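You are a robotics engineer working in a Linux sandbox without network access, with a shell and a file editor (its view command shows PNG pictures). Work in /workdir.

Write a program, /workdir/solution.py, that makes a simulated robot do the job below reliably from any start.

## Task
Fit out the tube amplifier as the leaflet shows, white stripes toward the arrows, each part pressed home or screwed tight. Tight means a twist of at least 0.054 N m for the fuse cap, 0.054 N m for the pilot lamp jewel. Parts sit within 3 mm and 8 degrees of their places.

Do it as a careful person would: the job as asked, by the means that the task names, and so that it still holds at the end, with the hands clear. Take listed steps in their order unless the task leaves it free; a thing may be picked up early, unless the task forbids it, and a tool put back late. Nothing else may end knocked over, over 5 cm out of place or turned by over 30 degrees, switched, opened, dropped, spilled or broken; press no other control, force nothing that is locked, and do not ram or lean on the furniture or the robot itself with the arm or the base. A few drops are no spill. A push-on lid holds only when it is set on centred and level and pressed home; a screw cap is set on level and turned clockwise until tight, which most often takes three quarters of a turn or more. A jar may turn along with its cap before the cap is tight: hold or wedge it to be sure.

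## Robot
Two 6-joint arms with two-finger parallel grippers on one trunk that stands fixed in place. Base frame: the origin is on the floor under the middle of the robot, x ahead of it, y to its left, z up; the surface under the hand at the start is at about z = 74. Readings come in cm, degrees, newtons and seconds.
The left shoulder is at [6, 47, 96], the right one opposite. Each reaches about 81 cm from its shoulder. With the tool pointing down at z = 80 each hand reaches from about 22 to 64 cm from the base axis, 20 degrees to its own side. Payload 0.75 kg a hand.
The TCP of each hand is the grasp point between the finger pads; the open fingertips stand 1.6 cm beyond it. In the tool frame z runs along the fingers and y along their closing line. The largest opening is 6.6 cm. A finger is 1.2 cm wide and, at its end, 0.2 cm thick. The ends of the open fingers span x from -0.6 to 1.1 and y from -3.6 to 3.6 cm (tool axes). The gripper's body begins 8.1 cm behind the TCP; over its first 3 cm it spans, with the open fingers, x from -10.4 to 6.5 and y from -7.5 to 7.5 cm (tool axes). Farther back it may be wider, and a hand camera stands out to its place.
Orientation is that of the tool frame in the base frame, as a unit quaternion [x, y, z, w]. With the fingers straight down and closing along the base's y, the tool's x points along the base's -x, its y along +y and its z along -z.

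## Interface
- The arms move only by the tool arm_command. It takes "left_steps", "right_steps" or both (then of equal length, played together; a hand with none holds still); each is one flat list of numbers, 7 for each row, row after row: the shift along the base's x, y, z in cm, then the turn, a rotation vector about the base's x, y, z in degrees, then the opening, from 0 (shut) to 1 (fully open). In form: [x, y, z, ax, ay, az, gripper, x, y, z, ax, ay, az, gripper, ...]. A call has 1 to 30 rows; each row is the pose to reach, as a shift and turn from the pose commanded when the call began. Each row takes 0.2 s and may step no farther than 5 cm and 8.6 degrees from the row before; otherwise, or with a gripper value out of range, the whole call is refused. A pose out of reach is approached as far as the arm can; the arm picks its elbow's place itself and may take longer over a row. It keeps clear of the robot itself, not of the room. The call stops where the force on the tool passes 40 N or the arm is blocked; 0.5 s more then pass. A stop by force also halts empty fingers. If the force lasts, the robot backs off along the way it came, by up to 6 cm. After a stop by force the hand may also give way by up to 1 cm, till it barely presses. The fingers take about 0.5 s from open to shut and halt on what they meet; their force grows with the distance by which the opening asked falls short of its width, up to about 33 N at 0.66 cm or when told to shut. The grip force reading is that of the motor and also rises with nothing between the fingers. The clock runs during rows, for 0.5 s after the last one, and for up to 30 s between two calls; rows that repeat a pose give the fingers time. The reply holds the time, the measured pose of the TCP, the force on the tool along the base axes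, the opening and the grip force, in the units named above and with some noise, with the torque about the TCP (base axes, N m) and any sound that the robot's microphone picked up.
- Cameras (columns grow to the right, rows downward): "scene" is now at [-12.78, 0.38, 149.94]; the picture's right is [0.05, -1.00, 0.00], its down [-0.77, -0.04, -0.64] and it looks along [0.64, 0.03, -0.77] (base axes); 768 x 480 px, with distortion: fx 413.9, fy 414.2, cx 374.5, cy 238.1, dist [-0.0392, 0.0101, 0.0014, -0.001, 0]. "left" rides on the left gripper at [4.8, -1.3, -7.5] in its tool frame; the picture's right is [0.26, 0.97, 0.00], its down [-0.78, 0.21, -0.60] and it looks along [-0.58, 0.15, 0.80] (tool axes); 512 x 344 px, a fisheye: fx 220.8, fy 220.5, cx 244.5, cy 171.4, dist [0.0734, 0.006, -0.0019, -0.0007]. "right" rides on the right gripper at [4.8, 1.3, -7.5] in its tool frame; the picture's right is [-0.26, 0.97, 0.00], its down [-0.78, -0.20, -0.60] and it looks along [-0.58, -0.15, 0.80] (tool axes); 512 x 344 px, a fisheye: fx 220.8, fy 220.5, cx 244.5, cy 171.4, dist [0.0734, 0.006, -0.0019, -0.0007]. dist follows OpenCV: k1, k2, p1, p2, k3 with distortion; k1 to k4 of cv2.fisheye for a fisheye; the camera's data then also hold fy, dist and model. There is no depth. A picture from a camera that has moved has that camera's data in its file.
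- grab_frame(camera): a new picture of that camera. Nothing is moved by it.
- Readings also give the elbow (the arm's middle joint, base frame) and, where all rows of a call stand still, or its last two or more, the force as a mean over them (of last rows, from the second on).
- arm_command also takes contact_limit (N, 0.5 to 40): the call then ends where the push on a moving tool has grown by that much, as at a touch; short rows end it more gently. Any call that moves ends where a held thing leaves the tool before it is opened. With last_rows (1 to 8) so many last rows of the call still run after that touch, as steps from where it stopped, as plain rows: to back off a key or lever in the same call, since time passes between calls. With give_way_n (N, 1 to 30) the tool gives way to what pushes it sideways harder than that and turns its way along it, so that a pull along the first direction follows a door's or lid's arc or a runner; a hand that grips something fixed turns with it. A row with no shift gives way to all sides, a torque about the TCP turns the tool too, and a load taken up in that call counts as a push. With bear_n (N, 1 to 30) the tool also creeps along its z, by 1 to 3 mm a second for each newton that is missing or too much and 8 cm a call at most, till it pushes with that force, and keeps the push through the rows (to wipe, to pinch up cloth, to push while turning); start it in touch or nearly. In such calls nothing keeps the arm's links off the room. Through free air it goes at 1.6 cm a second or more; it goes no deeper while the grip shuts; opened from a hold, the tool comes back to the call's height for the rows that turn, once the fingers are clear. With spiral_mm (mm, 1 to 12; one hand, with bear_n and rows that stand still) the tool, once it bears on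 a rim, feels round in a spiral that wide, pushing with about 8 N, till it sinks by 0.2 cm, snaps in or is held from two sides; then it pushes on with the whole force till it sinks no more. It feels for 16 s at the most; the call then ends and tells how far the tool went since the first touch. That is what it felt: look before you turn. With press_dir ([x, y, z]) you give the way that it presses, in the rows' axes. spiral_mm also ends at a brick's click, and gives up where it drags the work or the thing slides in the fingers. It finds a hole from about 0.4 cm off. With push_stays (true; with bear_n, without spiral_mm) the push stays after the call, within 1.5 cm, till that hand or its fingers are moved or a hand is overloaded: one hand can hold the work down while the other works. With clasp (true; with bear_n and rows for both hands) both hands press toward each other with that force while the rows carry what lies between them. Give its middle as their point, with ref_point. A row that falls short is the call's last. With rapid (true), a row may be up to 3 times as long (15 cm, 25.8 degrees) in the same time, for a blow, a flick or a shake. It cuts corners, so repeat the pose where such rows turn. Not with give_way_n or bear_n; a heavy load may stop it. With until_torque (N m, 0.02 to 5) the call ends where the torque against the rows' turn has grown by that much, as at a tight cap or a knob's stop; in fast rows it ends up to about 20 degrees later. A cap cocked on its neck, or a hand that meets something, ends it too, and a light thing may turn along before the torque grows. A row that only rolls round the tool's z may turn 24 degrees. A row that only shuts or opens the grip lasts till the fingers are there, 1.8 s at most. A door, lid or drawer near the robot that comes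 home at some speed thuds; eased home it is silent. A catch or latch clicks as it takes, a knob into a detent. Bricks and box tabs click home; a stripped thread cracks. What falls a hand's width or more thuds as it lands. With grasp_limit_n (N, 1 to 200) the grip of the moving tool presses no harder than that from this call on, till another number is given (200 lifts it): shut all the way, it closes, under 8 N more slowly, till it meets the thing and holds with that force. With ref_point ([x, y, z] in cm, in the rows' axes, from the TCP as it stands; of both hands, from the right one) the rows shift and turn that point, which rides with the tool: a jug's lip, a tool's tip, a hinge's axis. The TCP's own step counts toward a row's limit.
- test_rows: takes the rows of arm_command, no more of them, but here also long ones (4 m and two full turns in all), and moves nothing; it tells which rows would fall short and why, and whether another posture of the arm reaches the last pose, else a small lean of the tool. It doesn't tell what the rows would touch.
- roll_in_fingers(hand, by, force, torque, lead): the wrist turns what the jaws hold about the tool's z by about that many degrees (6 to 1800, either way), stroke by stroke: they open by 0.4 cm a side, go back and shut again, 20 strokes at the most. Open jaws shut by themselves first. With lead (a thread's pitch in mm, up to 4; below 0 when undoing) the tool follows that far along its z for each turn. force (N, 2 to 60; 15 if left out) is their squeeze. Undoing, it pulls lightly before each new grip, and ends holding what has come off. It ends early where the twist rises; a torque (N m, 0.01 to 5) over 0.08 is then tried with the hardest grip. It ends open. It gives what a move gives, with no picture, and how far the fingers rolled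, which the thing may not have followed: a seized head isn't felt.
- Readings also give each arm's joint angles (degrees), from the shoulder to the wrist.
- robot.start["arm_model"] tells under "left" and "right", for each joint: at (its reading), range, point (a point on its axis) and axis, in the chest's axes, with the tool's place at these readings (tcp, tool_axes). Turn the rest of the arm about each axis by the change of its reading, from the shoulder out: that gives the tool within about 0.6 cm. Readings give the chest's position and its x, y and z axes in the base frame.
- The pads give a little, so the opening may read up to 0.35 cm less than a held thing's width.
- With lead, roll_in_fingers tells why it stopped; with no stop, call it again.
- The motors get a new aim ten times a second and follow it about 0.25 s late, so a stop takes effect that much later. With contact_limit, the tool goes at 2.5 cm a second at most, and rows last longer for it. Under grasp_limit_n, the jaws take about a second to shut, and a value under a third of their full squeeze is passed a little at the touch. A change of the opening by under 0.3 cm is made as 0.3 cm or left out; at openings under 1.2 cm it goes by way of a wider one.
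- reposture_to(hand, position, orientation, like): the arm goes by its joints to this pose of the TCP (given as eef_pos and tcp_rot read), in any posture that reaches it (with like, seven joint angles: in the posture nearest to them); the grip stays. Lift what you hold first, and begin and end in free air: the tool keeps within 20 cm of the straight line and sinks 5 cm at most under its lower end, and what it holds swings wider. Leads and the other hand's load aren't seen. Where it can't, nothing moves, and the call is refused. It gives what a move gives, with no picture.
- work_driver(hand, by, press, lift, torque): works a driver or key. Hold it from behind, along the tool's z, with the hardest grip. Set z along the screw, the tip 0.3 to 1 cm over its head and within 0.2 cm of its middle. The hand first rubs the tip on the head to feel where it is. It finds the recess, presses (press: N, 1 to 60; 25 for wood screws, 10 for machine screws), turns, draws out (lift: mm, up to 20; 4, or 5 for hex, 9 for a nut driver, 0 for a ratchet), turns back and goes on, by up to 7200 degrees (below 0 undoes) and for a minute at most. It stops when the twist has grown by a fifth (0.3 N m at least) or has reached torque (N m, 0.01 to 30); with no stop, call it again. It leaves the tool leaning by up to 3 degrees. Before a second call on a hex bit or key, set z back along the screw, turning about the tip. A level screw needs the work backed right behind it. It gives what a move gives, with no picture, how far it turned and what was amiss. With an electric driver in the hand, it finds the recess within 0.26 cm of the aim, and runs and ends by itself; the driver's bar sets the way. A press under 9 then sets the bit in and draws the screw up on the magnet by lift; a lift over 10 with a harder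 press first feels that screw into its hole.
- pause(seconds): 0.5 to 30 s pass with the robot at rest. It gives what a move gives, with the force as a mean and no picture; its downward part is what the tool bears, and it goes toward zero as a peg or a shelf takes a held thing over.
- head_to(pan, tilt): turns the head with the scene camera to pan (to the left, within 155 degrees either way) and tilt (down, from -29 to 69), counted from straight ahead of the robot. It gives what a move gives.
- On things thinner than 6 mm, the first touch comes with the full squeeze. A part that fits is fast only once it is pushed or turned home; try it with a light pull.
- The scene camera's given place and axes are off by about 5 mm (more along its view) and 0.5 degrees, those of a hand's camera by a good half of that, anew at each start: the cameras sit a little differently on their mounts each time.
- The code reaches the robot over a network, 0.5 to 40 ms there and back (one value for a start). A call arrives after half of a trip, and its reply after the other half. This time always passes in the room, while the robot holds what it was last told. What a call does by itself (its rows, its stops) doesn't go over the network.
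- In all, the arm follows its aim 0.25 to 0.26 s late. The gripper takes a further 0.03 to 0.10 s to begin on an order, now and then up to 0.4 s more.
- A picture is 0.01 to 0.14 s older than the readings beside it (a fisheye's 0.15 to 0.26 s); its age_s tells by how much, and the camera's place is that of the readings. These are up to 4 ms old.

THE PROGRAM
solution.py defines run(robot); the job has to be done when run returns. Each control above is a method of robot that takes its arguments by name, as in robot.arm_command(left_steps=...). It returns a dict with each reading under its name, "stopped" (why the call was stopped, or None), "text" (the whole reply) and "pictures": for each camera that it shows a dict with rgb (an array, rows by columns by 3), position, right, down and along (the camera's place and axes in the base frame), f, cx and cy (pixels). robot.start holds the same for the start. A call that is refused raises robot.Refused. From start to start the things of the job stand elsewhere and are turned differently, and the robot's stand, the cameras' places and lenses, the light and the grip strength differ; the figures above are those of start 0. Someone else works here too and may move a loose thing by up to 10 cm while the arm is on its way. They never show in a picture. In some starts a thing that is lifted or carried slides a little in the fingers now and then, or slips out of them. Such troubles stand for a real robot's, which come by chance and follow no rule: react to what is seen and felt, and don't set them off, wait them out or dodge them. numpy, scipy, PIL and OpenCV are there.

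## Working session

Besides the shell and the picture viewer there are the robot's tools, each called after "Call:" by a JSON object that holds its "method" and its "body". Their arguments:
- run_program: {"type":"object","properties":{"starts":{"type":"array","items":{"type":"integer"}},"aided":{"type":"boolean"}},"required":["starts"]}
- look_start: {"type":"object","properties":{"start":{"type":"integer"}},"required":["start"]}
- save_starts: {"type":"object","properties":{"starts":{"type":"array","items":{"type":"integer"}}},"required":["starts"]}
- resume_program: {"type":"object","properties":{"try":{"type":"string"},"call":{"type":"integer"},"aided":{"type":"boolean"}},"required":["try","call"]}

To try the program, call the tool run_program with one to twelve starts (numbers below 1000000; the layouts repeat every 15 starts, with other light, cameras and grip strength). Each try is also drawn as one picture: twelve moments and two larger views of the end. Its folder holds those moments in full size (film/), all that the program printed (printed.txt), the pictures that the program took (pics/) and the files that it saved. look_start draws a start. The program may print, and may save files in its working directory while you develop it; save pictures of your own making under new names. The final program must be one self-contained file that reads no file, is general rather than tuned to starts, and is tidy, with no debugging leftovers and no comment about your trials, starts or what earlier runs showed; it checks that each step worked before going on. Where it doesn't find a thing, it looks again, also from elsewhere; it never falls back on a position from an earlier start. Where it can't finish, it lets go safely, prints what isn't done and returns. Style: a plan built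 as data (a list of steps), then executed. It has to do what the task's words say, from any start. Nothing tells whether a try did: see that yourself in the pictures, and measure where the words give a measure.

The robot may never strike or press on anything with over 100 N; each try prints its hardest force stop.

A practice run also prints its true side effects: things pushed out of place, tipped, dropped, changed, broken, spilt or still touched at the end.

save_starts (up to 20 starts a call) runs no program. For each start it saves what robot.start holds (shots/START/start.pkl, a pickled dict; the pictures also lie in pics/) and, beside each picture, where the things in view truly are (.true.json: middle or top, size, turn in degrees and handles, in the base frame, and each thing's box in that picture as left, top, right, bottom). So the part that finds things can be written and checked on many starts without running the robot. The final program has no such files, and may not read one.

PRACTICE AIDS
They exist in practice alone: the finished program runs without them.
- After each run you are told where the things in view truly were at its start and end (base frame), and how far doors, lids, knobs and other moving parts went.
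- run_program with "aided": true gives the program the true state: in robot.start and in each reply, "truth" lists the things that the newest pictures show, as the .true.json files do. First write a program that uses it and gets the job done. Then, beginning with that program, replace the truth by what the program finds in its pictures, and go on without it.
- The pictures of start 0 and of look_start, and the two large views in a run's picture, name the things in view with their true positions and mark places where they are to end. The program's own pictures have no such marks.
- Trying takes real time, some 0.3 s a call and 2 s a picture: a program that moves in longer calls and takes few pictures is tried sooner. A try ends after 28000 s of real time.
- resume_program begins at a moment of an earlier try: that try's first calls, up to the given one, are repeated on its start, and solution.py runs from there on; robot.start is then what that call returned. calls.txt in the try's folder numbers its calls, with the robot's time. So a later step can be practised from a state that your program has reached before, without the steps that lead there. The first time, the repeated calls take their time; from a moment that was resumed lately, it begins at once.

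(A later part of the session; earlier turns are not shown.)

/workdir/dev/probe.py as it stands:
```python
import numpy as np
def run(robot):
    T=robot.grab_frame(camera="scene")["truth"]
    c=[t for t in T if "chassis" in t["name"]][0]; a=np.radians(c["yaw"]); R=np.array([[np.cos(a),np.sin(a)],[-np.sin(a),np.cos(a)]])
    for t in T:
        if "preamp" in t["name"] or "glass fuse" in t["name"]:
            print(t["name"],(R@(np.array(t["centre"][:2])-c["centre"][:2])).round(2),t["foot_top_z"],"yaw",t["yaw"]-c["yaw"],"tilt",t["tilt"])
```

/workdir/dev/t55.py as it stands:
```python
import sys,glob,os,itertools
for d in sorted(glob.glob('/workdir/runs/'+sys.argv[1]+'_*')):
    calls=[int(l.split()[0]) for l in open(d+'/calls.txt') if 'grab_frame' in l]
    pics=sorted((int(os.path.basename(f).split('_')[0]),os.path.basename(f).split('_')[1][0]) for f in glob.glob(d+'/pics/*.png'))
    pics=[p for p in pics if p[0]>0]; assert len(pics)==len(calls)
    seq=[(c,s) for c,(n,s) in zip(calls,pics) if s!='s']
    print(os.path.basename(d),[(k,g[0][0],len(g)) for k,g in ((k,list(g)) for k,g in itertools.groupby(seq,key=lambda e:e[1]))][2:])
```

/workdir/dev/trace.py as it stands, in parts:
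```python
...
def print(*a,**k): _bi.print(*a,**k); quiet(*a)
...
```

Call:
{"method": "run_program", "body": {"starts": [177,178,179,180,181,182,183,184,185,186,187,188]}}

```text
start 177: the program ran to its end; ended at 1675 s after 1033 calls; force stops 0; side effects: none; picture: runs/066_start177/film.png
truly, at the start (base frame, cm): amplifier chassis middle [46.8, -1.3, 80.1], turned -96.0 degrees; power tube middle [58.4, 40.6, 80.2], turned -69.0 degrees; power tube middle [58.5, 34.2, 80.2], turned -124.0 degrees; power tube middle [58.7, 27.8, 80.2], turned -89.0 degrees; power tube middle [52.4, 40.5, 80.2], turned -34.0 degrees; rectifier tube middle [65.6, -33.4, 81.0], turned -123.0 degrees; plug-in capacitor middle [66.6, -26.7, 79.2], turned -68.0 degrees; plug-in capacitor middle [64.7, -39.5, 79.2], turned -148.0 degrees; preamp tube middle [52.5, 34.1, 78.3], turned -109.0 degrees; tube shield middle [37.1, 23.4, 77.1], turned -67.0 degrees; control knob middle [52.1, -26.2, 75.0], turned -105.0 degrees; preamp tube middle [52.7, 27.7, 78.3], turned -49.0 degrees; tube shield middle [28.6, 21.1, 77.1], turned -91.0 degrees; control knob middle [38.8, -24.2, 75.0], turned -74.0 degrees; preamp tube middle [47.1, 27.5, 78.3], turned -79.0 degrees; tube shield middle [53.1, 21.2, 77.1], turned -73.0 degrees
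truly, at the end (base frame, cm): amplifier chassis middle [46.8, -1.3, 80.1], turned -96.0 degrees; power tube middle [47.9, 1.5, 85.3], turned -95.0 degrees; power tube middle [48.6, 7.3, 85.3], turned -96.0 degrees; power tube middle [49.2, 13.0, 85.3], turned -95.0 degrees; power tube middle [47.3, -4.3, 85.3], turned -97.0 degrees; rectifier tube middle [46.7, -10.0, 86.0], turned -97.0 degrees; plug-in capacitor middle [40.9, -12.9, 84.3], turned -99.0 degrees; plug-in capacitor middle [46.0, -15.8, 84.3], turned -98.0 degrees; tube shield middle [42.3, -0.8, 82.8], turned 86.0 degrees; control knob middle [37.0, -8.8, 80.9], turned 38.0 degrees; tube shield middle [42.9, 5.0, 82.8], turned 71.0 degrees; control knob middle [36.3, -14.7, 80.9], turned 149.0 degrees; tube shield middle [43.5, 10.7, 82.8], turned -54.0 degrees; control knob middle [37.6, -2.8, 80.9], turned 146.0 degrees; fuse cap middle [41.6, -6.6, 82.1], turned 122.0 degrees; pilot lamp jewel middle [39.3, 14.6, 81.0], turned 121.0 degrees
All parts are fitted.

start 178: the program ran to its end; ended at 1696 s after 1072 calls; force stops 2, the hardest at 50 N; side effects: none; picture: runs/066_start178/film.png
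truly, at the start (base frame, cm): amplifier chassis middle [52.2, -1.7, 80.1], turned -87.0 degrees; power tube middle [61.5, 42.1, 80.2], turned -63.0 degrees; power tube middle [62.3, 35.8, 80.2], turned -118.0 degrees; power tube middle [63.1, 29.4, 80.2], turned -83.0 degrees; power tube middle [55.5, 41.4, 80.2], turned -28.0 degrees; rectifier tube middle [65.7, -33.7, 81.0], turned -129.0 degrees; plug-in capacitor middle [67.3, -27.1, 79.2], turned -74.0 degrees; plug-in capacitor middle [64.2, -39.8, 79.2], turned -154.0 degrees; preamp tube middle [56.3, 35.0, 78.3], turned -103.0 degrees; tube shield middle [36.1, 21.0, 77.1], turned -101.0 degrees; control knob middle [34.4, -13.9, 75.0], turned -113.0 degrees; preamp tube middle [57.1, 28.7, 78.3], turned -43.0 degrees; tube shield middle [39.1, 27.5, 77.1], turned -106.0 degrees; control knob middle [50.3, -36.2, 75.0], turned -54.0 degrees; preamp tube middle [51.6, 28.0, 78.3], turned -73.0 degrees; tube shield middle [30.9, 24.5, 77.1], turned -124.0 degrees
truly, at the end (base frame, cm): amplifier chassis middle [52.2, -1.7, 80.1], turned -87.0 degrees; power tube middle [52.9, 1.2, 85.3], turned -85.0 degrees; power tube middle [52.6, 7.0, 85.3], turned -85.0 degrees; power tube middle [52.3, 12.8, 85.3], turned -87.0 degrees; power tube middle [53.2, -4.6, 85.3], turned -87.0 degrees; rectifier tube middle [53.5, -10.4, 86.0], turned -88.0 degrees; plug-in capacitor middle [48.3, -14.2, 84.3], turned -86.0 degrees; plug-in capacitor middle [53.8, -16.2, 84.3], turned -86.0 degrees; tube shield middle [47.3, 3.8, 82.8], turned 137.0 degrees; control knob middle [43.4, -4.7, 80.9], turned 18.0 degrees; tube shield middle [47.6, -2.0, 82.8], turned 103.0 degrees; control knob middle [44.0, -16.7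, 80.9], turned 81.0 degrees; tube shield middle [47.0, 9.6, 82.8], turned 108.0 degrees; control knob middle [43.7, -10.7, 80.9], turned 14.0 degrees; fuse cap middle [48.0, -7.8, 82.1], turned 179.0 degrees; pilot lamp jewel middle [42.3, 12.8, 81.0], turned 167.0 degrees
fit: the knob is not where it was
All parts are fitted.

start 179: the program ran to its end; ended at 1676 s after 1036 calls; force stops 1, the hardest at 40 N; side effects: none; picture: runs/066_start179/film.png
truly, at the start (base frame, cm): amplifier chassis middle [55.9, -2.4, 80.1], turned -86.0 degrees; power tube middle [69.0, 37.8, 80.2], turned -92.0 degrees; power tube middle [66.5, 31.8, 80.2], turned -147.0 degrees; power tube middle [64.1, 25.9, 80.2], turned -112.0 degrees; power tube middle [63.4, 40.0, 80.2], turned -57.0 degrees; rectifier tube middle [65.0, -36.1, 81.0], turned -109.0 degrees; plug-in capacitor middle [64.2, -29.4, 79.2], turned -54.0 degrees; plug-in capacitor middle [65.6, -42.3, 79.2], turned -134.0 degrees; preamp tube middle [61.0, 34.1, 78.3], turned -132.0 degrees; tube shield middle [32.1, 17.9, 77.1], turned -63.0 degrees; control knob middle [35.0, -13.4, 75.0], turned -63.0 degrees; preamp tube middle [58.6, 28.2, 78.3], turned -72.0 degrees; tube shield middle [35.4, 24.5, 77.1], turned -62.0 degrees; control knob middle [33.0, -26.6, 75.0], turned -55.0 degrees; preamp tube middle [53.4, 30.3, 78.3], turned -102.0 degrees; tube shield middle [41.3, 29.8, 77.1], turned -65.0 degrees
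truly, at the end (base frame, cm): amplifier chassis middle [55.9, -2.4, 80.1], turned -86.0 degrees; power tube middle [56.5, 0.6, 85.3], turned -86.0 degrees; power tube middle [56.0, 6.4, 85.3], turned -84.0 degrees; power tube middle [55.6, 12.2, 85.3], turned -85.0 degrees; power tube middle [56.9, -5.2, 85.3], turned -86.0 degrees; rectifier tube middle [57.4, -11.0, 86.0], turned -86.0 degrees; plug-in capacitor middle [52.2, -14.9, 84.3], turned -86.0 degrees; plug-in capacitor middle [57.8, -16.8, 84.3], turned -86.0 degrees; tube shield middle [51.3, -2.7, 82.8], turned 86.0 degrees; control knob middle [47.1, -5.5, 80.9], turned 59.0 degrees; tube shield middle [50.9, 3.1, 82.8], turned 94.0 degrees; control knob middle [47.6, -11.5, 80.9], turned 137.0 degrees; tube shield middle [50.4, 8.8, 82.8], turned 102.0 degrees; control knob middle [48.0, -17.5, 80.9], turned 143.0 degrees; fuse cap middle [51.8, -8.5, 82.1], turned 28.0 degrees; pilot lamp jewel middle [45.6, 11.9, 81.0], turned 123.0 degrees
All parts are fitted.

start 180: the program ran to its end; ended at 1720 s after 1059 calls; force stops 0; side effects: none; picture: runs/066_start180/film.png
truly, at the start (base frame, cm): amplifier chassis middle [47.4, 8.9, 80.1], turned -89.0 degrees; power tube middle [66.8, 47.5, 80.2], turned -79.0 degrees; power tube middle [65.8, 41.1, 80.2], turned -134.0 degrees; power tube middle [64.9, 34.8, 80.2], turned -99.0 degrees; power tube middle [60.8, 48.3, 80.2], turned -44.0 degrees; rectifier tube middle [69.7, -23.5, 81.0], turned -112.0 degrees; plug-in capacitor middle [69.3, -16.7, 79.2], turned -57.0 degrees; plug-in capacitor middle [70.1, -29.7, 79.2], turned -137.0 degrees; preamp tube middle [59.9, 42.0, 78.3], turned -119.0 degrees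; tube shield middle [28.8, 26.9, 77.1], turned -113.0 degrees; control knob middle [34.4, -13.6, 75.0], turned -103.0 degrees; preamp tube middle [58.9, 35.7, 78.3], turned -59.0 degrees; tube shield middle [46.5, 42.5, 77.1], turned -65.0 degrees; control knob middle [53.8, -27.0, 75.0], turned -65.0 degrees; preamp tube middle [53.4, 36.5, 78.3], turned -89.0 degrees; tube shield middle [42.9, 31.2, 77.1], turned -113.0 degrees
truly, at the end (base frame, cm): amplifier chassis middle [47.4, 8.9, 80.1], turned -89.0 degrees; power tube middle [48.2, 11.8, 85.3], turned -89.0 degrees; power tube middle [48.1, 17.6, 85.3], turned -88.0 degrees; power tube middle [48.0, 23.4, 85.3], turned -89.0 degrees; power tube middle [48.3, 6.0, 85.3], turned -89.0 degrees; rectifier tube middle [48.4, 0.2, 86.0], turned -88.0 degrees; plug-in capacitor middle [42.9, -3.4, 84.3], turned -91.0 degrees; plug-in capacitor middle [48.4, -5.6, 84.3], turned -91.0 degrees; tube shield middle [42.7, 14.6, 82.8], turned 128.0 degrees; control knob middle [38.6, 0.3, 80.9], turned -12.0 degrees; tube shield middle [42.8, 8.8, 82.8], turned 137.0 degrees; control knob middle [38.6, -5.7, 80.9], turned 84.0 degrees; tube shield middle [42.7, 20.4, 82.8], turned 7.0 degrees; control knob middle [38.5, 6.3, 80.9], turned 76.0 degrees; fuse cap middle [42.9, 3.0, 82.1], turned -11.0 degrees; pilot lamp jewel middle [38.0, 23.8, 81.0], turned 151.0 degrees
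fit: the fuse cap is not where it was
All parts are fitted.

start 181: the program ran to its end; ended at 1831 s after 1120 calls; force stops 0; side effects: none; picture: runs/066_start181/film.png
truly, at the start (base frame, cm): amplifier chassis middle [55.1, 1.3, 80.1], turned -90.0 degrees; power tube middle [62.0, 37.1, 80.2], turned -69.0 degrees; power tube middle [62.1, 30.7, 80.2], turned -124.0 degrees; power tube middle [62.3, 24.3, 80.2], turned -89.0 degrees; power tube middle [56.0, 36.9, 80.2], turned -34.0 degrees; rectifier tube middle [66.6, -35.0, 81.0], turned -120.0 degrees; plug-in capacitor middle [67.2, -28.2, 79.2], turned -65.0 degrees; plug-in capacitor middle [66.0, -41.1, 79.2], turned -145.0 degrees; preamp tube middle [56.1, 30.5, 78.3], turned -109.0 degrees; tube shield middle [32.4, 12.0, 77.1], turned -125.0 degrees; control knob middle [34.2, -19.8, 75.0], turned -114.0 degrees; preamp tube middle [56.3, 24.1, 78.3], turned -49.0 degrees; tube shield middle [35.6, 20.4, 77.1], turned -74.0 degrees; control knob middle [52.9, -32.1, 75.0], turned -124.0 degrees; preamp tube middle [50.7, 24.0, 78.3], turned -79.0 degrees; tube shield middle [29.8, 25.0, 77.1], turned -98.0 degrees
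truly, at the end (base frame, cm): amplifier chassis middle [55.1, 1.3, 80.1], turned -90.0 degrees; power tube middle [55.9, 4.2, 85.3], turned -89.0 degrees; power tube middle [55.9, 10.0, 85.3], turned -89.0 degrees; power tube middle [55.9, 15.8, 85.3], turned -88.0 degrees; power tube middle [56.0, -1.6, 85.3], turned -89.0 degrees; rectifier tube middle [56.0, -7.4, 86.0], turned -91.0 degrees; plug-in capacitor middle [50.5, -10.9, 84.3], turned -90.0 degrees; plug-in capacitor middle [56.0, -13.2, 84.3], turned -91.0 degrees; tube shield middle [50.5, 7.1, 82.8], turned 53.0 degrees; control knob middle [46.2, -13.2, 80.9], turned 11.0 degrees; tube shield middle [50.5, 1.3, 82.8], turned 149.0 degrees; control knob middle [46.2, -1.2, 80.9], turned 44.0 degrees; tube shield middle [50.5, 12.9, 82.8], turned 54.0 degrees; control knob middle [46.2, -7.2, 80.9], turned 27.0 degrees; fuse cap middle [50.6, -4.5, 82.1], turned 126.0 degrees; pilot lamp jewel middle [45.9, 16.3, 81.0], turned 118.0 degrees
All parts are fitted.

start 182: the program ran to its end; ended at 2048 s after 1312 calls; force stops 3, the hardest at 40 N; side effects: none; picture: runs/066_start182/film.png
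truly, at the start (base frame, cm): amplifier chassis middle [55.7, 9.6, 80.1], turned -84.0 degrees; power tube middle [65.2, 48.9, 80.2], turned -90.0 degrees; power tube middle [63.0, 42.9, 80.2], turned -145.0 degrees; power tube middle [60.8, 36.9, 80.2], turned -110.0 degrees; power tube middle [59.6, 51.0, 80.2], turned -55.0 degrees; rectifier tube middle [67.1, -25.9, 81.0], turned -124.0 degrees; plug-in capacitor middle [68.2, -19.2, 79.2], turned -69.0 degrees; plug-in capacitor middle [66.1, -32.0, 79.2], turned -149.0 degrees; preamp tube middle [57.4, 45.0, 78.3], turned -130.0 degrees; tube shield middle [31.3, 26.9, 77.1], turned -89.0 degrees; control knob middle [29.6, -8.5, 75.0], turned -93.0 degrees; preamp tube middle [55.2, 38.9, 78.3], turned -70.0 degrees; tube shield middle [37.3, 33.5, 77.1], turned -96.0 degrees; control knob middle [28.7, -15.3, 75.0], turned -65.0 degrees; preamp tube middle [49.9, 40.8, 78.3], turned -100.0 degrees; tube shield middle [32.2, 44.4, 77.1], turned -59.0 degrees
truly, at the end (base frame, cm): amplifier chassis middle [55.7, 9.6, 80.1], turned -84.0 degrees; power tube middle [56.2, 12.5, 85.3], turned -82.0 degrees; power tube middle [55.6, 18.3, 85.3], turned -84.0 degrees; power tube middle [55.0, 24.1, 85.3], turned -84.0 degrees; power tube middle [56.8, 6.8, 85.3], turned -84.0 degrees; rectifier tube middle [57.4, 1.0, 86.0], turned -81.0 degrees; plug-in capacitor middle [52.3, -3.0, 84.3], turned -87.0 degrees; plug-in capacitor middle [57.9, -4.8, 84.3], turned -86.0 degrees; preamp tube middle [50.5, 14.9, 82.7], turned -82.0 degrees; tube shield middle [50.5, 14.9, 82.8], turned 150.0 degrees; control knob middle [47.0, 6.2, 80.9], turned 30.0 degrees; tube shield middle [51.1, 9.1, 82.8], turned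 126.0 degrees; control knob middle [48.2, -5.8, 80.9], turned 62.0 degrees; tube shield middle [49.9, 20.7, 82.8], turned 150.0 degrees; control knob middle [47.6, 0.2, 80.9], turned 35.0 degrees; fuse cap middle [51.7, 3.3, 82.1], turned 169.0 degrees
All parts are fitted.

start 183: the program ran to its end; ended at 1607 s after 991 calls; force stops 0; side effects: none; picture: runs/066_start183/film.png
truly, at the start (base frame, cm): amplifier chassis middle [50.4, -0.7, 80.1], turned -77.0 degrees; glass fuse middle [53.5, -28.7, 76.0], turned -95.0 degrees; power tube middle [59.4, 40.9, 80.2], turned -73.0 degrees; power tube middle [59.0, 34.5, 80.2], turned -128.0 degrees; power tube middle [58.7, 28.1, 80.2], turned -93.0 degrees; power tube middle [53.4, 41.3, 80.2], turned -38.0 degrees; rectifier tube middle [58.9, -32.6, 81.0], turned -120.0 degrees; plug-in capacitor middle [59.4, -25.8, 79.2], turned -65.0 degrees; plug-in capacitor middle [58.3, -38.7, 79.2], turned -145.0 degrees; preamp tube middle [53.1, 34.9, 78.3], turned -113.0 degrees; tube shield middle [30.5, 19.2, 77.1], turned -59.0 degrees; control knob middle [29.0, -13.0, 75.0], turned -74.0 degrees; preamp tube middle [52.7, 28.5, 78.3], turned -53.0 degrees; tube shield middle [39.2, 25.5, 77.1], turned -85.0 degrees; control knob middle [38.5, -27.4, 75.0], turned -88.0 degrees; preamp tube middle [47.1, 28.8, 78.3], turned -83.0 degrees
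truly, at the end (base frame, cm): amplifier chassis middle [50.4, -0.7, 80.1], turned -77.0 degrees; power tube middle [49.2, 8.0, 85.3], turned -77.0 degrees; power tube middle [51.8, -3.3, 85.3], turned -78.0 degrees; power tube middle [50.5, 2.3, 85.3], turned -77.0 degrees; power tube middle [47.9, 13.6, 85.3], turned -77.0 degrees; rectifier tube middle [53.1, -9.0, 86.0], turned -78.0 degrees; plug-in capacitor middle [48.6, -13.6, 84.3], turned -76.0 degrees; plug-in capacitor middle [54.4, -14.7, 84.3], turned -76.0 degrees; tube shield middle [44.6, 3.9, 82.8], turned -169.0 degrees; control knob middle [42.2, -5.1, 80.9], turned 65.0 degrees; tube shield middle [45.9, -1.7, 82.8], turned 142.0 degrees; control knob middle [43.5, -11.0, 80.9], turned 43.0 degrees; tube shield middle [43.3, 9.6, 82.8], turned 159.0 degrees; control knob middle [44.9, -16.8, 80.9], turned 60.0 degrees; fuse cap middle [47.2, -7.4, 82.1], turned 59.0 degrees; pilot lamp jewel middle [38.1, 11.9, 81.0], turned 147.0 degrees
All parts are fitted.

start 184: the program ran to its end; ended at 1659 s after 1042 calls; force stops 0; side effects: none; picture: runs/066_start184/film.png
truly, at the start (base frame, cm): amplifier chassis middle [49.8, -2.7, 80.1], turned -89.0 degrees; glass fuse middle [53.6, -32.9, 76.0], turned -83.0 degrees; power tube middle [66.0, 39.0, 80.2], turned -87.0 degrees; power tube middle [64.2, 32.8, 80.2], turned -142.0 degrees; power tube middle [62.4, 26.7, 80.2], turned -107.0 degrees; power tube middle [60.3, 40.7, 80.2], turned -52.0 degrees; rectifier tube middle [59.6, -35.6, 81.0], turned -108.0 degrees; plug-in capacitor middle [58.8, -28.9, 79.2], turned -53.0 degrees; plug-in capacitor middle [60.3, -41.8, 79.2], turned -133.0 degrees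; preamp tube middle [58.5, 34.5, 78.3], turned -127.0 degrees; tube shield middle [39.7, 23.9, 77.1], turned -105.0 degrees; control knob middle [29.2, -13.6, 75.0], turned -65.0 degrees; preamp tube middle [56.7, 28.4, 78.3], turned -67.0 degrees; tube shield middle [34.6, 15.3, 77.1], turned -114.0 degrees; control knob middle [38.7, -25.6, 75.0], turned -102.0 degrees; preamp tube middle [51.3, 30.0, 78.3], turned -97.0 degrees
truly, at the end (base frame, cm): amplifier chassis middle [49.8, -2.7, 80.1], turned -89.0 degrees; power tube middle [50.6, 0.2, 85.3], turned -89.0 degrees; power tube middle [50.4, 6.0, 85.3], turned -89.0 degrees; power tube middle [50.3, 11.8, 85.3], turned -88.0 degrees; power tube middle [50.7, -5.6, 85.3], turned -89.0 degrees; rectifier tube middle [50.8, -11.4, 86.0], turned -89.0 degrees; plug-in capacitor middle [45.5, -15.1, 84.3], turned -90.0 degrees; plug-in capacitor middle [50.9, -17.2, 84.3], turned -90.0 degrees; tube shield middle [45.2, -2.9, 82.8], turned 112.0 degrees; control knob middle [40.9, -5.5, 80.9], turned 56.0 degrees; tube shield middle [45.0, 8.7, 82.8], turned 67.0 degrees; control knob middle [41.2, -17.4, 80.9], turned 120.0 degrees; tube shield middle [45.1, 2.9, 82.8], turned 116.0 degrees; control knob middle [41.0, -11.5, 80.9], turned -53.0 degrees; fuse cap middle [45.4, -8.7, 82.1], turned -135.0 degrees; pilot lamp jewel middle [40.3, 12.0, 81.0], turned 144.0 degrees
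fit: the fuse cap is not where it was
All parts are fitted.

start 185: the program ran to its end; ended at 1642 s after 994 calls; force stops 0; side effects: none; picture: runs/066_start185/film.png
truly, at the start (base frame, cm): amplifier chassis middle [51.3, -0.8, 80.1], turned -92.0 degrees; power tube middle [57.3, 43.2, 80.2], turned -35.0 degrees; power tube middle [61.0, 38.0, 80.2], turned -90.0 degrees; power tube middle [64.6, 32.8, 80.2], turned -55.0 degrees; power tube middle [52.4, 39.8, 80.2], turned 0.0 degrees; rectifier tube middle [64.4, -34.6, 81.0], turned -109.0 degrees; plug-in capacitor middle [63.6, -27.9, 79.2], turned -54.0 degrees; plug-in capacitor middle [65.0, -40.8, 79.2], turned -134.0 degrees; preamp tube middle [56.1, 34.6, 78.3], turned -75.0 degrees; tube shield middle [38.0, 22.9, 77.1], turned -98.0 degrees; control knob middle [31.4, -23.4, 75.0], turned -125.0 degrees; preamp tube middle [59.7, 29.3, 78.3], turned -15.0 degrees; tube shield middle [37.3, 28.4, 77.1], turned -115.0 degrees; control knob middle [39.8, -31.1, 75.0], turned -86.0 degrees; preamp tube middle [55.2, 26.1, 78.3], turned -45.0 degrees; tube shield middle [28.3, 23.1, 77.1], turned -84.0 degrees
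truly, at the end (base frame, cm): amplifier chassis middle [51.3, -0.8, 80.1], turned -92.0 degrees; power tube middle [52.2, 2.1, 85.3], turned -92.0 degrees; power tube middle [52.4, 7.9, 85.3], turned -90.0 degrees; power tube middle [52.6, 13.6, 85.3], turned -91.0 degrees; power tube middle [52.0, -3.7, 85.3], turned -91.0 degrees; rectifier tube middle [51.9, -9.5, 86.0], turned -92.0 degrees; plug-in capacitor middle [46.3, -12.9, 84.3], turned -92.0 degrees; plug-in capacitor middle [51.7, -15.3, 84.3], turned -93.0 degrees; tube shield middle [46.7, -0.7, 82.8], turned 47.0 degrees; control knob middle [41.9, -15.0, 80.9], turned 126.0 degrees; tube shield middle [47.1, 10.9, 82.8], turned 28.0 degrees; control knob middle [42.1, -9.0, 80.9], turned -32.0 degrees; tube shield middle [46.9, 5.1, 82.8], turned 79.0 degrees; control knob middle [42.3, -3.0, 80.9], turned -155.0 degrees; fuse cap middle [46.6, -6.5, 82.1], turned 33.0 degrees; pilot lamp jewel middle [42.6, 14.5, 81.0], turned 77.0 degrees
All parts are fitted.

start 186: the program ran to its end; ended at 1541 s after 948 calls; force stops 0; side effects: none; picture: runs/066_start186/film.png
truly, at the start (base frame, cm): amplifier chassis middle [49.9, -1.2, 80.1], turned -86.0 degrees; power tube middle [59.1, 40.5, 80.2], turned -47.0 degrees; power tube middle [61.5, 34.6, 80.2], turned -102.0 degrees; power tube middle [64.0, 28.7, 80.2], turned -67.0 degrees; power tube middle [53.5, 38.2, 80.2], turned -12.0 degrees; rectifier tube middle [63.8, -31.8, 81.0], turned -116.0 degrees; plug-in capacitor middle [63.9, -25.0, 79.2], turned -61.0 degrees; plug-in capacitor middle [63.7, -38.0, 79.2], turned -141.0 degrees; preamp tube middle [56.0, 32.3, 78.3], turned -87.0 degrees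; tube shield middle [36.1, 21.7, 77.1], turned -81.0 degrees; control knob middle [42.3, -24.6, 75.0], turned -105.0 degrees; preamp tube middle [58.5, 26.4, 78.3], turned -27.0 degrees; tube shield middle [40.0, 27.7, 77.1], turned -119.0 degrees; control knob middle [50.3, -34.9, 75.0], turned -113.0 degrees; preamp tube middle [53.3, 24.3, 78.3], turned -57.0 degrees; tube shield middle [29.7, 22.7, 77.1], turned -55.0 degrees
truly, at the end (base frame, cm): amplifier chassis middle [49.9, -1.2, 80.1], turned -86.0 degrees; power tube middle [49.7, 13.3, 85.3], turned -84.0 degrees; power tube middle [50.5, 1.7, 85.3], turned -85.0 degrees; power tube middle [50.1, 7.5, 85.3], turned -84.0 degrees; power tube middle [50.9, -4.0, 85.3], turned -86.0 degrees; rectifier tube middle [51.3, -9.8, 86.0], turned -86.0 degrees; plug-in capacitor middle [46.1, -13.7, 84.3], turned -87.0 degrees; plug-in capacitor middle [51.6, -15.6, 84.3], turned -87.0 degrees; tube shield middle [45.3, -1.5, 82.8], turned 147.0 degrees; control knob middle [41.9, -16.3, 80.9], turned 98.0 degrees; tube shield middle [44.9, 4.3, 82.8], turned 31.0 degrees; control knob middle [41.1, -4.3, 80.9], turned 51.0 degrees; tube shield middle [44.5, 10.1, 82.8], turned -176.0 degrees; control knob middle [41.5, -10.3, 80.9], turned 16.0 degrees; fuse cap middle [45.7, -7.3, 82.1], turned 62.0 degrees; pilot lamp jewel middle [39.7, 13.1, 81.0], turned -169.0 degrees
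All parts are fitted.

start 187: the program ran to its end; ended at 1586 s after 980 calls; force stops 0; side effects: none; picture: runs/066_start187/film.png
truly, at the start (base frame, cm): amplifier chassis middle [49.9, -0.5, 80.1], turned -90.0 degrees; power tube middle [64.6, 40.2, 80.2], turned -57.0 degrees; power tube middle [66.0, 33.9, 80.2], turned -112.0 degrees; power tube middle [67.4, 27.7, 80.2], turned -77.0 degrees; power tube middle [58.7, 38.8, 80.2], turned -22.0 degrees; rectifier tube middle [62.0, -35.3, 81.0], turned -110.0 degrees; plug-in capacitor middle [61.4, -28.5, 79.2], turned -55.0 degrees; plug-in capacitor middle [62.5, -41.5, 79.2], turned -135.0 degrees; preamp tube middle [60.2, 32.6, 78.3], turned -97.0 degrees; tube shield middle [38.2, 21.9, 77.1], turned -101.0 degrees; control knob middle [48.1, -22.3, 75.0], turned -109.0 degrees; preamp tube middle [61.6, 26.3, 78.3], turned -37.0 degrees; tube shield middle [39.2, 26.7, 77.1], turned -86.0 degrees; control knob middle [32.8, -19.8, 75.0], turned -81.0 degrees; preamp tube middle [56.1, 25.1, 78.3], turned -67.0 degrees; tube shield middle [46.3, 34.9, 77.1], turned -56.0 degrees
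truly, at the end (base frame, cm): amplifier chassis middle [49.9, -0.5, 80.1], turned -90.0 degrees; power tube middle [50.7, 2.4, 85.3], turned -90.0 degrees; power tube middle [50.7, 8.2, 85.3], turned -90.0 degrees; power tube middle [50.7, 14.0, 85.3], turned -88.0 degrees; power tube middle [50.6, -3.4, 85.3], turned -89.0 degrees; rectifier tube middle [50.6, -9.2, 86.0], turned -91.0 degrees; plug-in capacitor middle [45.2, -12.7, 84.3], turned -89.0 degrees; plug-in capacitor middle [50.5, -15.0, 84.3], turned -92.0 degrees; tube shield middle [45.3, 5.3, 82.8], turned 128.0 degrees; control knob middle [40.8, -15.0, 80.9], turned 106.0 degrees; tube shield middle [45.3, 11.1, 82.8], turned 63.0 degrees; control knob middle [40.8, -9.0, 80.9], turned 28.0 degrees; tube shield middle [45.3, -0.5, 82.8], turned 70.0 degrees; control knob middle [40.8, -3.0, 80.9], turned -174.0 degrees; fuse cap middle [45.2, -6.3, 82.1], turned 152.0 degrees; pilot lamp jewel middle [40.7, 14.5, 81.0], turned -180.0 degrees
All parts are fitted.

start 188: the program ran to its end; ended at 1630 s after 1009 calls; force stops 0; side effects: none; picture: runs/066_start188/film.png
truly, at the start (base frame, cm): amplifier chassis middle [48.9, 0.3, 80.1], turned -88.0 degrees; glass fuse middle [55.4, -31.2, 76.0], turned -63.0 degrees; power tube middle [70.0, 39.1, 80.2], turned -77.0 degrees; power tube middle [69.1, 32.8, 80.2], turned -132.0 degrees; power tube middle [68.3, 26.4, 80.2], turned -97.0 degrees; power tube middle [64.0, 39.9, 80.2], turned -42.0 degrees; rectifier tube middle [62.0, -31.7, 81.0], turned -88.0 degrees; plug-in capacitor middle [58.9, -25.6, 79.2], turned -33.0 degrees; plug-in capacitor middle [64.7, -37.2, 79.2], turned -113.0 degrees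; preamp tube middle [63.2, 33.6, 78.3], turned -117.0 degrees; tube shield middle [43.3, 22.1, 77.1], turned -66.0 degrees; control knob middle [38.0, -23.3, 75.0], turned -96.0 degrees; preamp tube middle [62.4, 27.2, 78.3], turned -57.0 degrees; tube shield middle [40.4, 27.5, 77.1], turned -88.0 degrees; control knob middle [43.6, -22.8, 75.0], turned -122.0 degrees; preamp tube middle [56.8, 27.9, 78.3], turned -87.0 degrees
truly, at the end (base frame, cm): amplifier chassis middle [48.9, 0.3, 80.1], turned -88.0 degrees; power tube middle [49.6, 3.2, 85.3], turned -87.0 degrees; power tube middle [49.4, 9.0, 85.3], turned -87.0 degrees; power tube middle [49.2, 14.8, 85.3], turned -87.0 degrees; power tube middle [49.8, -2.6, 85.3], turned -87.0 degrees; rectifier tube middle [50.0, -8.4, 86.0], turned -89.0 degrees; plug-in capacitor middle [44.7, -12.1, 84.3], turned -85.0 degrees; plug-in capacitor middle [50.1, -14.2, 84.3], turned -88.0 degrees; tube shield middle [43.9, 11.7, 82.8], turned 28.0 degrees; control knob middle [40.0, -2.5, 80.9], turned 119.0 degrees; tube shield middle [44.3, 0.1, 82.8], turned 57.0 degrees; control knob middle [40.4, -14.5, 80.9], turned 122.0 degrees; tube shield middle [44.1, 5.9, 82.8], turned 50.0 degrees; control knob middle [40.2, -8.5, 80.9], turned 1.0 degrees; fuse cap middle [44.5, -5.7, 82.1], turned 82.0 degrees; pilot lamp jewel middle [39.2, 15.0, 81.0], turned 139.0 degrees
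fit: the right arm was stopped: stopped in row 9 (right hand): the held thing left the tool; the commanded pose is now the measured one
All parts are fitted.
```

```bash
cd /workdir; md5sum solution.py dev/solution_066.py; python3 dev/t55.py 066; ls runs/066_start182/film
```

```text
6d6c2aeb8fe55ddc594dafbe4ffc7df6  solution.py
6d6c2aeb8fe55ddc594dafbe4ffc7df6  dev/solution_066.py
066_start177 [('l', 44, 38), ('r', 201, 32), ('l', 368, 24), ('r', 472, 5), ('l', 641, 23), ('r', 937, 15)]
066_start178 [('l', 44, 35), ('r', 212, 29), ('l', 379, 28), ('r', 491, 8), ('l', 680, 27), ('r', 966, 17)]
066_start179 [('l', 44, 32), ('r', 200, 30), ('l', 343, 28), ('r', 497, 5), ('l', 691, 22), ('r', 940, 15)]
066_start180 [('l', 44, 33), ('r', 177, 31), ('l', 331, 28), ('r', 449, 6), ('l', 724, 23), ('r', 969, 15)]
066_start181 [('l', 44, 31), ('r', 193, 32), ('l', 362, 29), ('r', 502, 6), ('l', 720, 23), ('r', 1030, 16)]
066_start182 [('l', 44, 27), ('r', 180, 33), ('l', 388, 26), ('r', 498, 8), ('l', 918, 20), ('r', 1198, 15)]
066_start183 [('l', 44, 29), ('r', 176, 31), ('l', 344, 24), ('r', 451, 5), ('l', 641, 21), ('r', 893, 16)]
066_start184 [('l', 44, 29), ('r', 180, 36), ('l', 358, 26), ('r', 482, 6), ('l', 673, 20), ('r', 933, 15)]
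066_start185 [('l', 44, 42), ('r', 201, 32), ('l', 358, 27), ('r', 472, 5), ('l', 651, 25), ('r', 910, 15)]
066_start186 [('l', 44, 35), ('r', 185, 30), ('l', 334, 26), ('r', 442, 6), ('l', 616, 20), ('r', 854, 15)]
066_start187 [('l', 44, 29), ('r', 185, 30), ('l', 334, 27), ('r', 452, 5), ('l', 611, 21), ('r', 875, 16)]
066_start188 [('l', 44, 32), ('r', 188, 39), ('l', 386, 25), ('r', 488, 5), ('l', 655, 22), ('r', 922, 15)]
00_0s.png
01_46s.png
02_116s.png
03_195s.png
04_301s.png
05_462s.png
06_707s.png
07_874s.png
08_1076s.png
09_1323s.png
10_1729s.png
11_2048s.png
```

View /workdir/runs/066_start182/film.png

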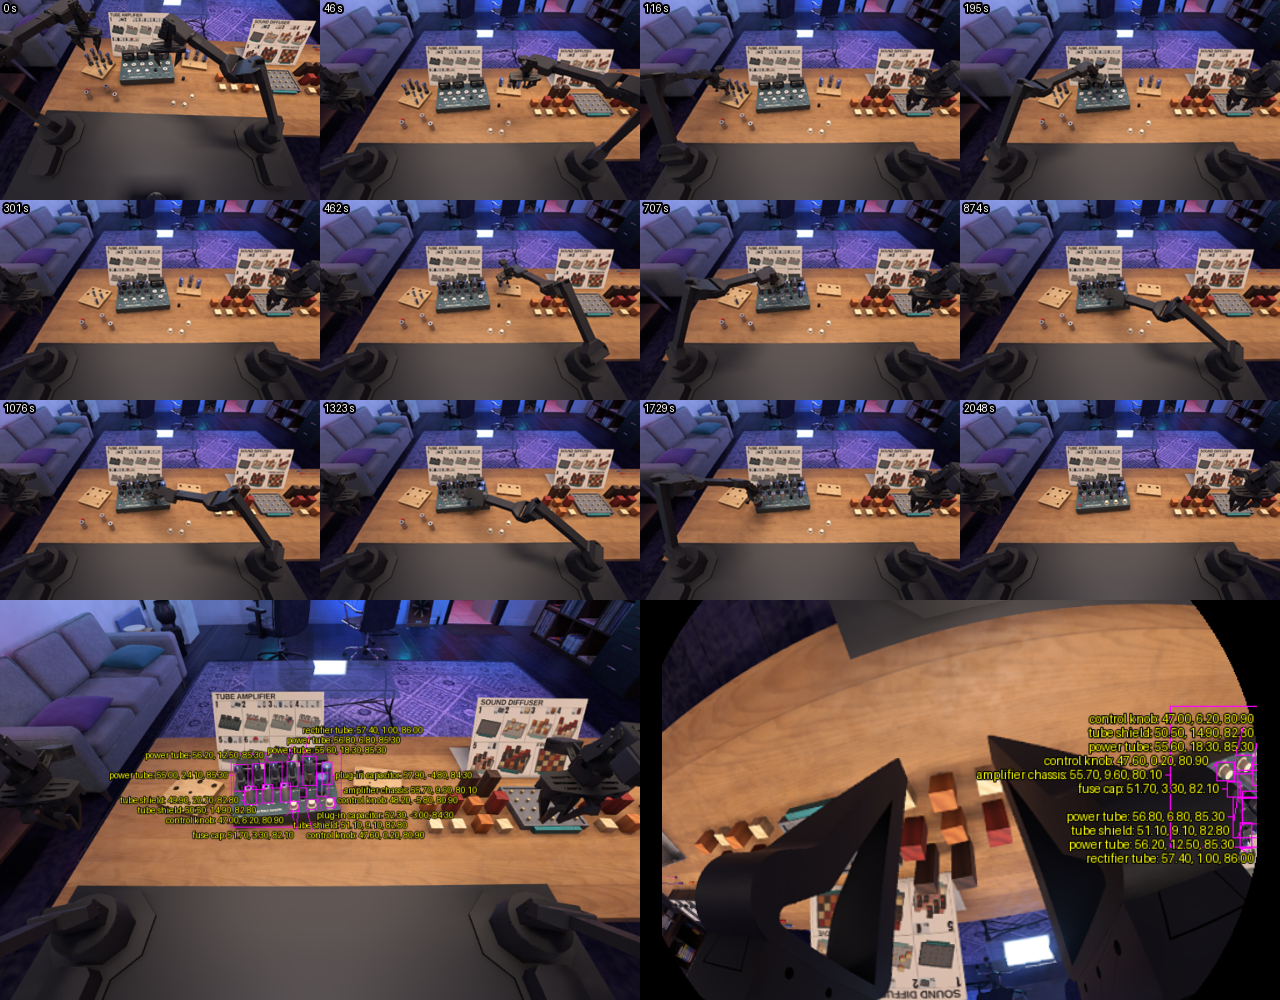

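```bash
cd /workdir; python3 - <<'E'
import cv2,glob,os,numpy as np
d='runs/066_start182'
im=cv2.imread(d+'/film/11_2048s.png'); print(im.shape)
a=cv2.resize(im[180:280,265:425],None,fx=5,fy=5,interpolation=cv2.INTER_CUBIC)
f=sorted(glob.glob(d+'/pics/*_left.png'),key=lambda s:int(os.path.basename(s).split('_')[0]))[-1]; print(f)
b=cv2.imread(f); b=cv2.resize(b,(744,500))
o=np.hstack([a,b]); o=(255*(o/255.)**0.75).astype(np.uint8); cv2.imwrite('v/j182.png',o)
E
cp dev/probe.py solution.py
```

```text
(400, 640, 3)
runs/066_start182/pics/1260_left.png
```

Call:
{"method": "resume_program", "body": {"try": "066_start188", "call": 488, "aided": true}}

```text
start 188: the program ran to its end; ended at 762 s after 1 calls; force stops 0; side effects: none; picture: runs/067_start188/film.png
truly, at the start (base frame, cm): amplifier chassis middle [48.9, 0.3, 80.1], turned -88.0 degrees; glass fuse middle [55.4, -31.2, 76.0], turned -63.0 degrees; power tube middle [70.0, 39.1, 80.2], turned -77.0 degrees; power tube middle [69.1, 32.8, 80.2], turned -132.0 degrees; power tube middle [68.3, 26.4, 80.2], turned -97.0 degrees; power tube middle [64.0, 39.9, 80.2], turned -42.0 degrees; rectifier tube middle [62.0, -31.7, 81.0], turned -88.0 degrees; plug-in capacitor middle [58.9, -25.6, 79.2], turned -33.0 degrees; plug-in capacitor middle [64.7, -37.2, 79.2], turned -113.0 degrees; preamp tube middle [63.2, 33.6, 78.3], turned -117.0 degrees; tube shield middle [43.3, 22.1, 77.1], turned -66.0 degrees; control knob middle [38.0, -23.3, 75.0], turned -96.0 degrees; preamp tube middle [62.4, 27.2, 78.3], turned -57.0 degrees; tube shield middle [40.4, 27.5, 77.1], turned -88.0 degrees; control knob middle [43.6, -22.8, 75.0], turned -122.0 degrees; preamp tube middle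 [56.8, 27.9, 78.3], turned -87.0 degrees
truly, at the end (base frame, cm): amplifier chassis middle [48.9, 0.3, 80.1], turned -88.0 degrees; glass fuse middle [44.4, -5.6, 81.2], turned -66.0 degrees; power tube middle [49.6, 3.2, 85.3], turned -87.0 degrees; power tube middle [49.4, 9.0, 85.3], turned -87.0 degrees; power tube middle [49.2, 14.8, 85.3], turned -87.0 degrees; power tube middle [49.8, -2.6, 85.3], turned -87.0 degrees; rectifier tube middle [50.0, -8.4, 86.0], turned -89.0 degrees; plug-in capacitor middle [44.7, -12.1, 84.3], turned -85.0 degrees; plug-in capacitor middle [50.1, -14.2, 84.3], turned -88.0 degrees; preamp tube middle [44.3, 0.1, 82.7], turned -89.0 degrees; tube shield middle [43.3, 22.1, 77.1], turned -66.0 degrees; control knob middle [38.0, -23.3, 75.0], turned -96.0 degrees; preamp tube middle [43.9, 11.7, 82.7], turned -88.0 degrees; tube shield middle [40.4, 27.5, 77.1], turned -88.0 degrees; control knob middle [43.6, -22.8, 75.0], turned -122.0 degrees; preamp tube middle [44.1, 5.9, 82.7], turned -86.0 degrees
glass fuse [ 5.74 -4.7 ] [79.6, 82.8] yaw 22.0 tilt 0
preamp tube [ 0.04 -4.6 ] [79.9, 85.5] yaw -1.0 tilt 0
preamp tube [-11.57  -4.6 ] [79.9, 85.5] yaw 0.0 tilt 0
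preamp tube [-5.76 -4.6 ] [79.9, 85.5] yaw 2.0 tilt 0
```

Call:
{"method": "resume_program", "body": {"try": "066_start187", "call": 452, "aided": true}}

```text
start 187: the program ran to its end; ended at 705 s after 1 calls; force stops 0; side effects: none; picture: runs/068_start187/film.png
truly, at the start (base frame, cm): amplifier chassis middle [49.9, -0.5, 80.1], turned -90.0 degrees; power tube middle [64.6, 40.2, 80.2], turned -57.0 degrees; power tube middle [66.0, 33.9, 80.2], turned -112.0 degrees; power tube middle [67.4, 27.7, 80.2], turned -77.0 degrees; power tube middle [58.7, 38.8, 80.2], turned -22.0 degrees; rectifier tube middle [62.0, -35.3, 81.0], turned -110.0 degrees; plug-in capacitor middle [61.4, -28.5, 79.2], turned -55.0 degrees; plug-in capacitor middle [62.5, -41.5, 79.2], turned -135.0 degrees; preamp tube middle [60.2, 32.6, 78.3], turned -97.0 degrees; tube shield middle [38.2, 21.9, 77.1], turned -101.0 degrees; control knob middle [48.1, -22.3, 75.0], turned -109.0 degrees; preamp tube middle [61.6, 26.3, 78.3], turned -37.0 degrees; tube shield middle [39.2, 26.7, 77.1], turned -86.0 degrees; control knob middle [32.8, -19.8, 75.0], turned -81.0 degrees; preamp tube middle [56.1, 25.1, 78.3], turned -67.0 degrees; tube shield middle [46.3, 34.9, 77.1], turned -56.0 degrees
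truly, at the end (base frame, cm): amplifier chassis middle [49.9, -0.5, 80.1], turned -90.0 degrees; power tube middle [50.7, 2.4, 85.3], turned -90.0 degrees; power tube middle [50.7, 8.2, 85.3], turned -90.0 degrees; power tube middle [50.7, 14.0, 85.3], turned -88.0 degrees; power tube middle [50.6, -3.4, 85.3], turned -89.0 degrees; rectifier tube middle [50.6, -9.2, 86.0], turned -91.0 degrees; plug-in capacitor middle [45.2, -12.7, 84.3], turned -89.0 degrees; plug-in capacitor middle [50.5, -15.0, 84.3], turned -92.0 degrees; preamp tube middle [45.3, -0.5, 82.7], turned -91.0 degrees; tube shield middle [38.2, 21.9, 77.1], turned -101.0 degrees; control knob middle [48.1, -22.3, 75.0], turned -109.0 degrees; preamp tube middle [45.3, 11.1, 82.7], turned -92.0 degrees; tube shield middle [39.2, 26.7, 77.1], turned -86.0 degrees; control knob middle [32.8, -19.8, 75.0], turned -81.0 degrees; preamp tube middle [45.3, 5.3, 82.7], turned -90.0 degrees; tube shield middle [46.3, 34.9, 77.1], turned -56.0 degrees
preamp tube [-0.  -4.6] [79.9, 85.5] yaw -1.0 tilt 0
preamp tube [-11.6  -4.6] [79.9, 85.5] yaw -2.0 tilt 0
preamp tube [-5.8 -4.6] [79.9, 85.5] yaw 0.0 tilt 0
```

Call:
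{"method": "resume_program", "body": {"try": "066_start186", "call": 442, "aided": true}}

```text
start 186: the program ran to its end; ended at 703 s after 1 calls; force stops 0; side effects: none; picture: runs/069_start186/film.png
truly, at the start (base frame, cm): amplifier chassis middle [49.9, -1.2, 80.1], turned -86.0 degrees; power tube middle [59.1, 40.5, 80.2], turned -47.0 degrees; power tube middle [61.5, 34.6, 80.2], turned -102.0 degrees; power tube middle [64.0, 28.7, 80.2], turned -67.0 degrees; power tube middle [53.5, 38.2, 80.2], turned -12.0 degrees; rectifier tube middle [63.8, -31.8, 81.0], turned -116.0 degrees; plug-in capacitor middle [63.9, -25.0, 79.2], turned -61.0 degrees; plug-in capacitor middle [63.7, -38.0, 79.2], turned -141.0 degrees; preamp tube middle [56.0, 32.3, 78.3], turned -87.0 degrees; tube shield middle [36.1, 21.7, 77.1], turned -81.0 degrees; control knob middle [42.3, -24.6, 75.0], turned -105.0 degrees; preamp tube middle [58.5, 26.4, 78.3], turned -27.0 degrees; tube shield middle [40.0, 27.7, 77.1], turned -119.0 degrees; control knob middle [50.3, -34.9, 75.0], turned -113.0 degrees; preamp tube middle [53.3, 24.3, 78.3], turned -57.0 degrees; tube shield middle [29.7, 22.7, 77.1], turned -55.0 degrees
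truly, at the end (base frame, cm): amplifier chassis middle [49.9, -1.2, 80.1], turned -86.0 degrees; power tube middle [49.7, 13.3, 85.3], turned -84.0 degrees; power tube middle [50.5, 1.7, 85.3], turned -85.0 degrees; power tube middle [50.1, 7.5, 85.3], turned -84.0 degrees; power tube middle [50.9, -4.0, 85.3], turned -86.0 degrees; rectifier tube middle [51.3, -9.8, 86.0], turned -86.0 degrees; plug-in capacitor middle [46.1, -13.7, 84.3], turned -87.0 degrees; plug-in capacitor middle [51.6, -15.6, 84.3], turned -87.0 degrees; preamp tube middle [44.9, 4.3, 82.7], turned -85.0 degrees; tube shield middle [36.1, 21.7, 77.1], turned -81.0 degrees; control knob middle [42.3, -24.6, 75.0], turned -105.0 degrees; preamp tube middle [44.5, 10.1, 82.7], turned -87.0 degrees; tube shield middle [40.0, 27.7, 77.1], turned -119.0 degrees; control knob middle [50.3, -34.9, 75.0], turned -113.0 degrees; preamp tube middle [45.3, -1.5, 82.7], turned -86.0 degrees; tube shield middle [29.7, 22.7, 77.1], turned -55.0 degrees
preamp tube [-5.84 -4.6 ] [79.9, 85.5] yaw 1.0 tilt 0
preamp tube [-11.65  -4.6 ] [79.9, 85.5] yaw -1.0 tilt 0
preamp tube [-0.02 -4.61] [79.9, 85.5] yaw 0.0 tilt 0
```

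Call:
{"method": "resume_program", "body": {"try": "066_start185", "call": 472, "aided": true}}

```text
start 185: the program ran to its end; ended at 770 s after 1 calls; force stops 0; side effects: none; picture: runs/070_start185/film.png
truly, at the start (base frame, cm): amplifier chassis middle [51.3, -0.8, 80.1], turned -92.0 degrees; power tube middle [57.3, 43.2, 80.2], turned -35.0 degrees; power tube middle [61.0, 38.0, 80.2], turned -90.0 degrees; power tube middle [64.6, 32.8, 80.2], turned -55.0 degrees; power tube middle [52.4, 39.8, 80.2], turned 0.0 degrees; rectifier tube middle [64.4, -34.6, 81.0], turned -109.0 degrees; plug-in capacitor middle [63.6, -27.9, 79.2], turned -54.0 degrees; plug-in capacitor middle [65.0, -40.8, 79.2], turned -134.0 degrees; preamp tube middle [56.1, 34.6, 78.3], turned -75.0 degrees; tube shield middle [38.0, 22.9, 77.1], turned -98.0 degrees; control knob middle [31.4, -23.4, 75.0], turned -125.0 degrees; preamp tube middle [59.7, 29.3, 78.3], turned -15.0 degrees; tube shield middle [37.3, 28.4, 77.1], turned -115.0 degrees; control knob middle [39.8, -31.1, 75.0], turned -86.0 degrees; preamp tube middle [55.2, 26.1, 78.3], turned -45.0 degrees; tube shield middle [28.3, 23.1, 77.1], turned -84.0 degrees
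truly, at the end (base frame, cm): amplifier chassis middle [51.3, -0.8, 80.1], turned -92.0 degrees; power tube middle [52.2, 2.1, 85.3], turned -92.0 degrees; power tube middle [52.4, 7.9, 85.3], turned -90.0 degrees; power tube middle [52.6, 13.6, 85.3], turned -91.0 degrees; power tube middle [52.0, -3.7, 85.3], turned -91.0 degrees; rectifier tube middle [51.9, -9.5, 86.0], turned -92.0 degrees; plug-in capacitor middle [46.3, -12.9, 84.3], turned -92.0 degrees; plug-in capacitor middle [51.7, -15.3, 84.3], turned -93.0 degrees; preamp tube middle [46.9, 5.1, 82.7], turned -93.0 degrees; tube shield middle [38.0, 22.9, 77.1], turned -98.0 degrees; control knob middle [31.4, -23.4, 75.0], turned -125.0 degrees; preamp tube middle [46.7, -0.7, 82.7], turned -93.0 degrees; tube shield middle [37.3, 28.4, 77.1], turned -115.0 degrees; control knob middle [39.8, -31.1, 75.0], turned -86.0 degrees; preamp tube middle [47.1, 10.9, 82.7], turned -94.0 degrees; tube shield middle [28.3, 23.1, 77.1], turned -84.0 degrees
preamp tube [-5.74 -4.6 ] [79.9, 85.5] yaw -1.0 tilt 0
preamp tube [ 0.06 -4.6 ] [79.9, 85.5] yaw -1.0 tilt 0
preamp tube [-11.55  -4.61] [79.9, 85.5] yaw -2.0 tilt 0
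```

```bash
cd /workdir; cp dev/solution_066.py solution.py; md5sum solution.py
```

```text
6d6c2aeb8fe55ddc594dafbe4ffc7df6  solution.py
```

View /workdir/v/j182.png

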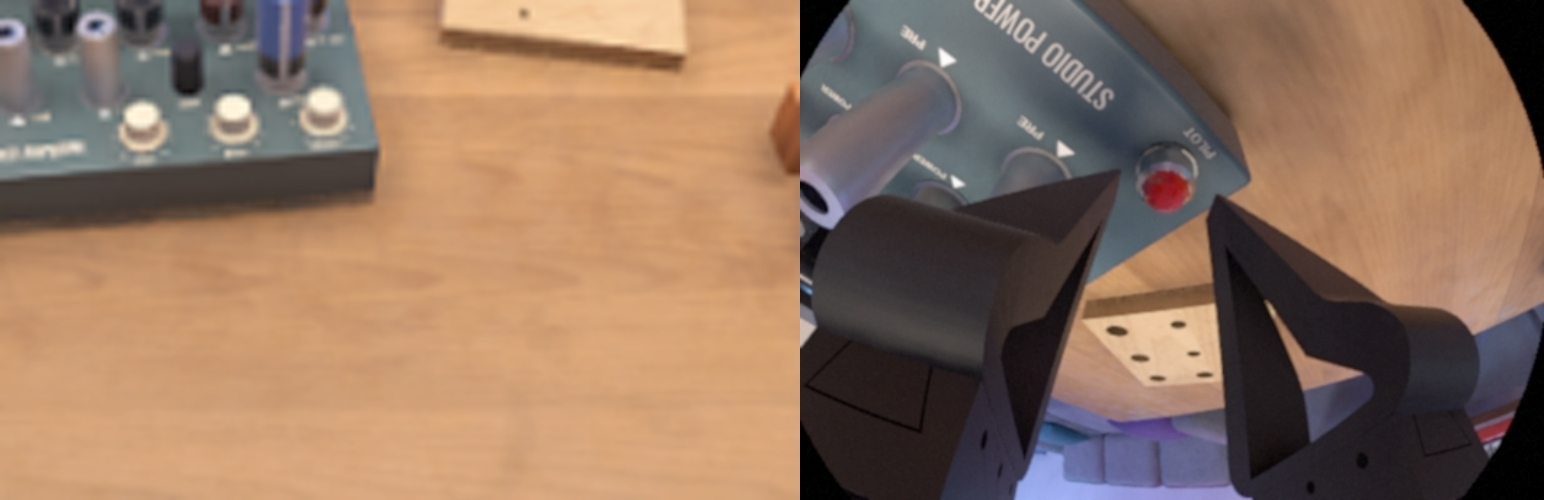

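```bash
cd /workdir; cp dev/probe.py solution.py
```

```text
(no output)
```

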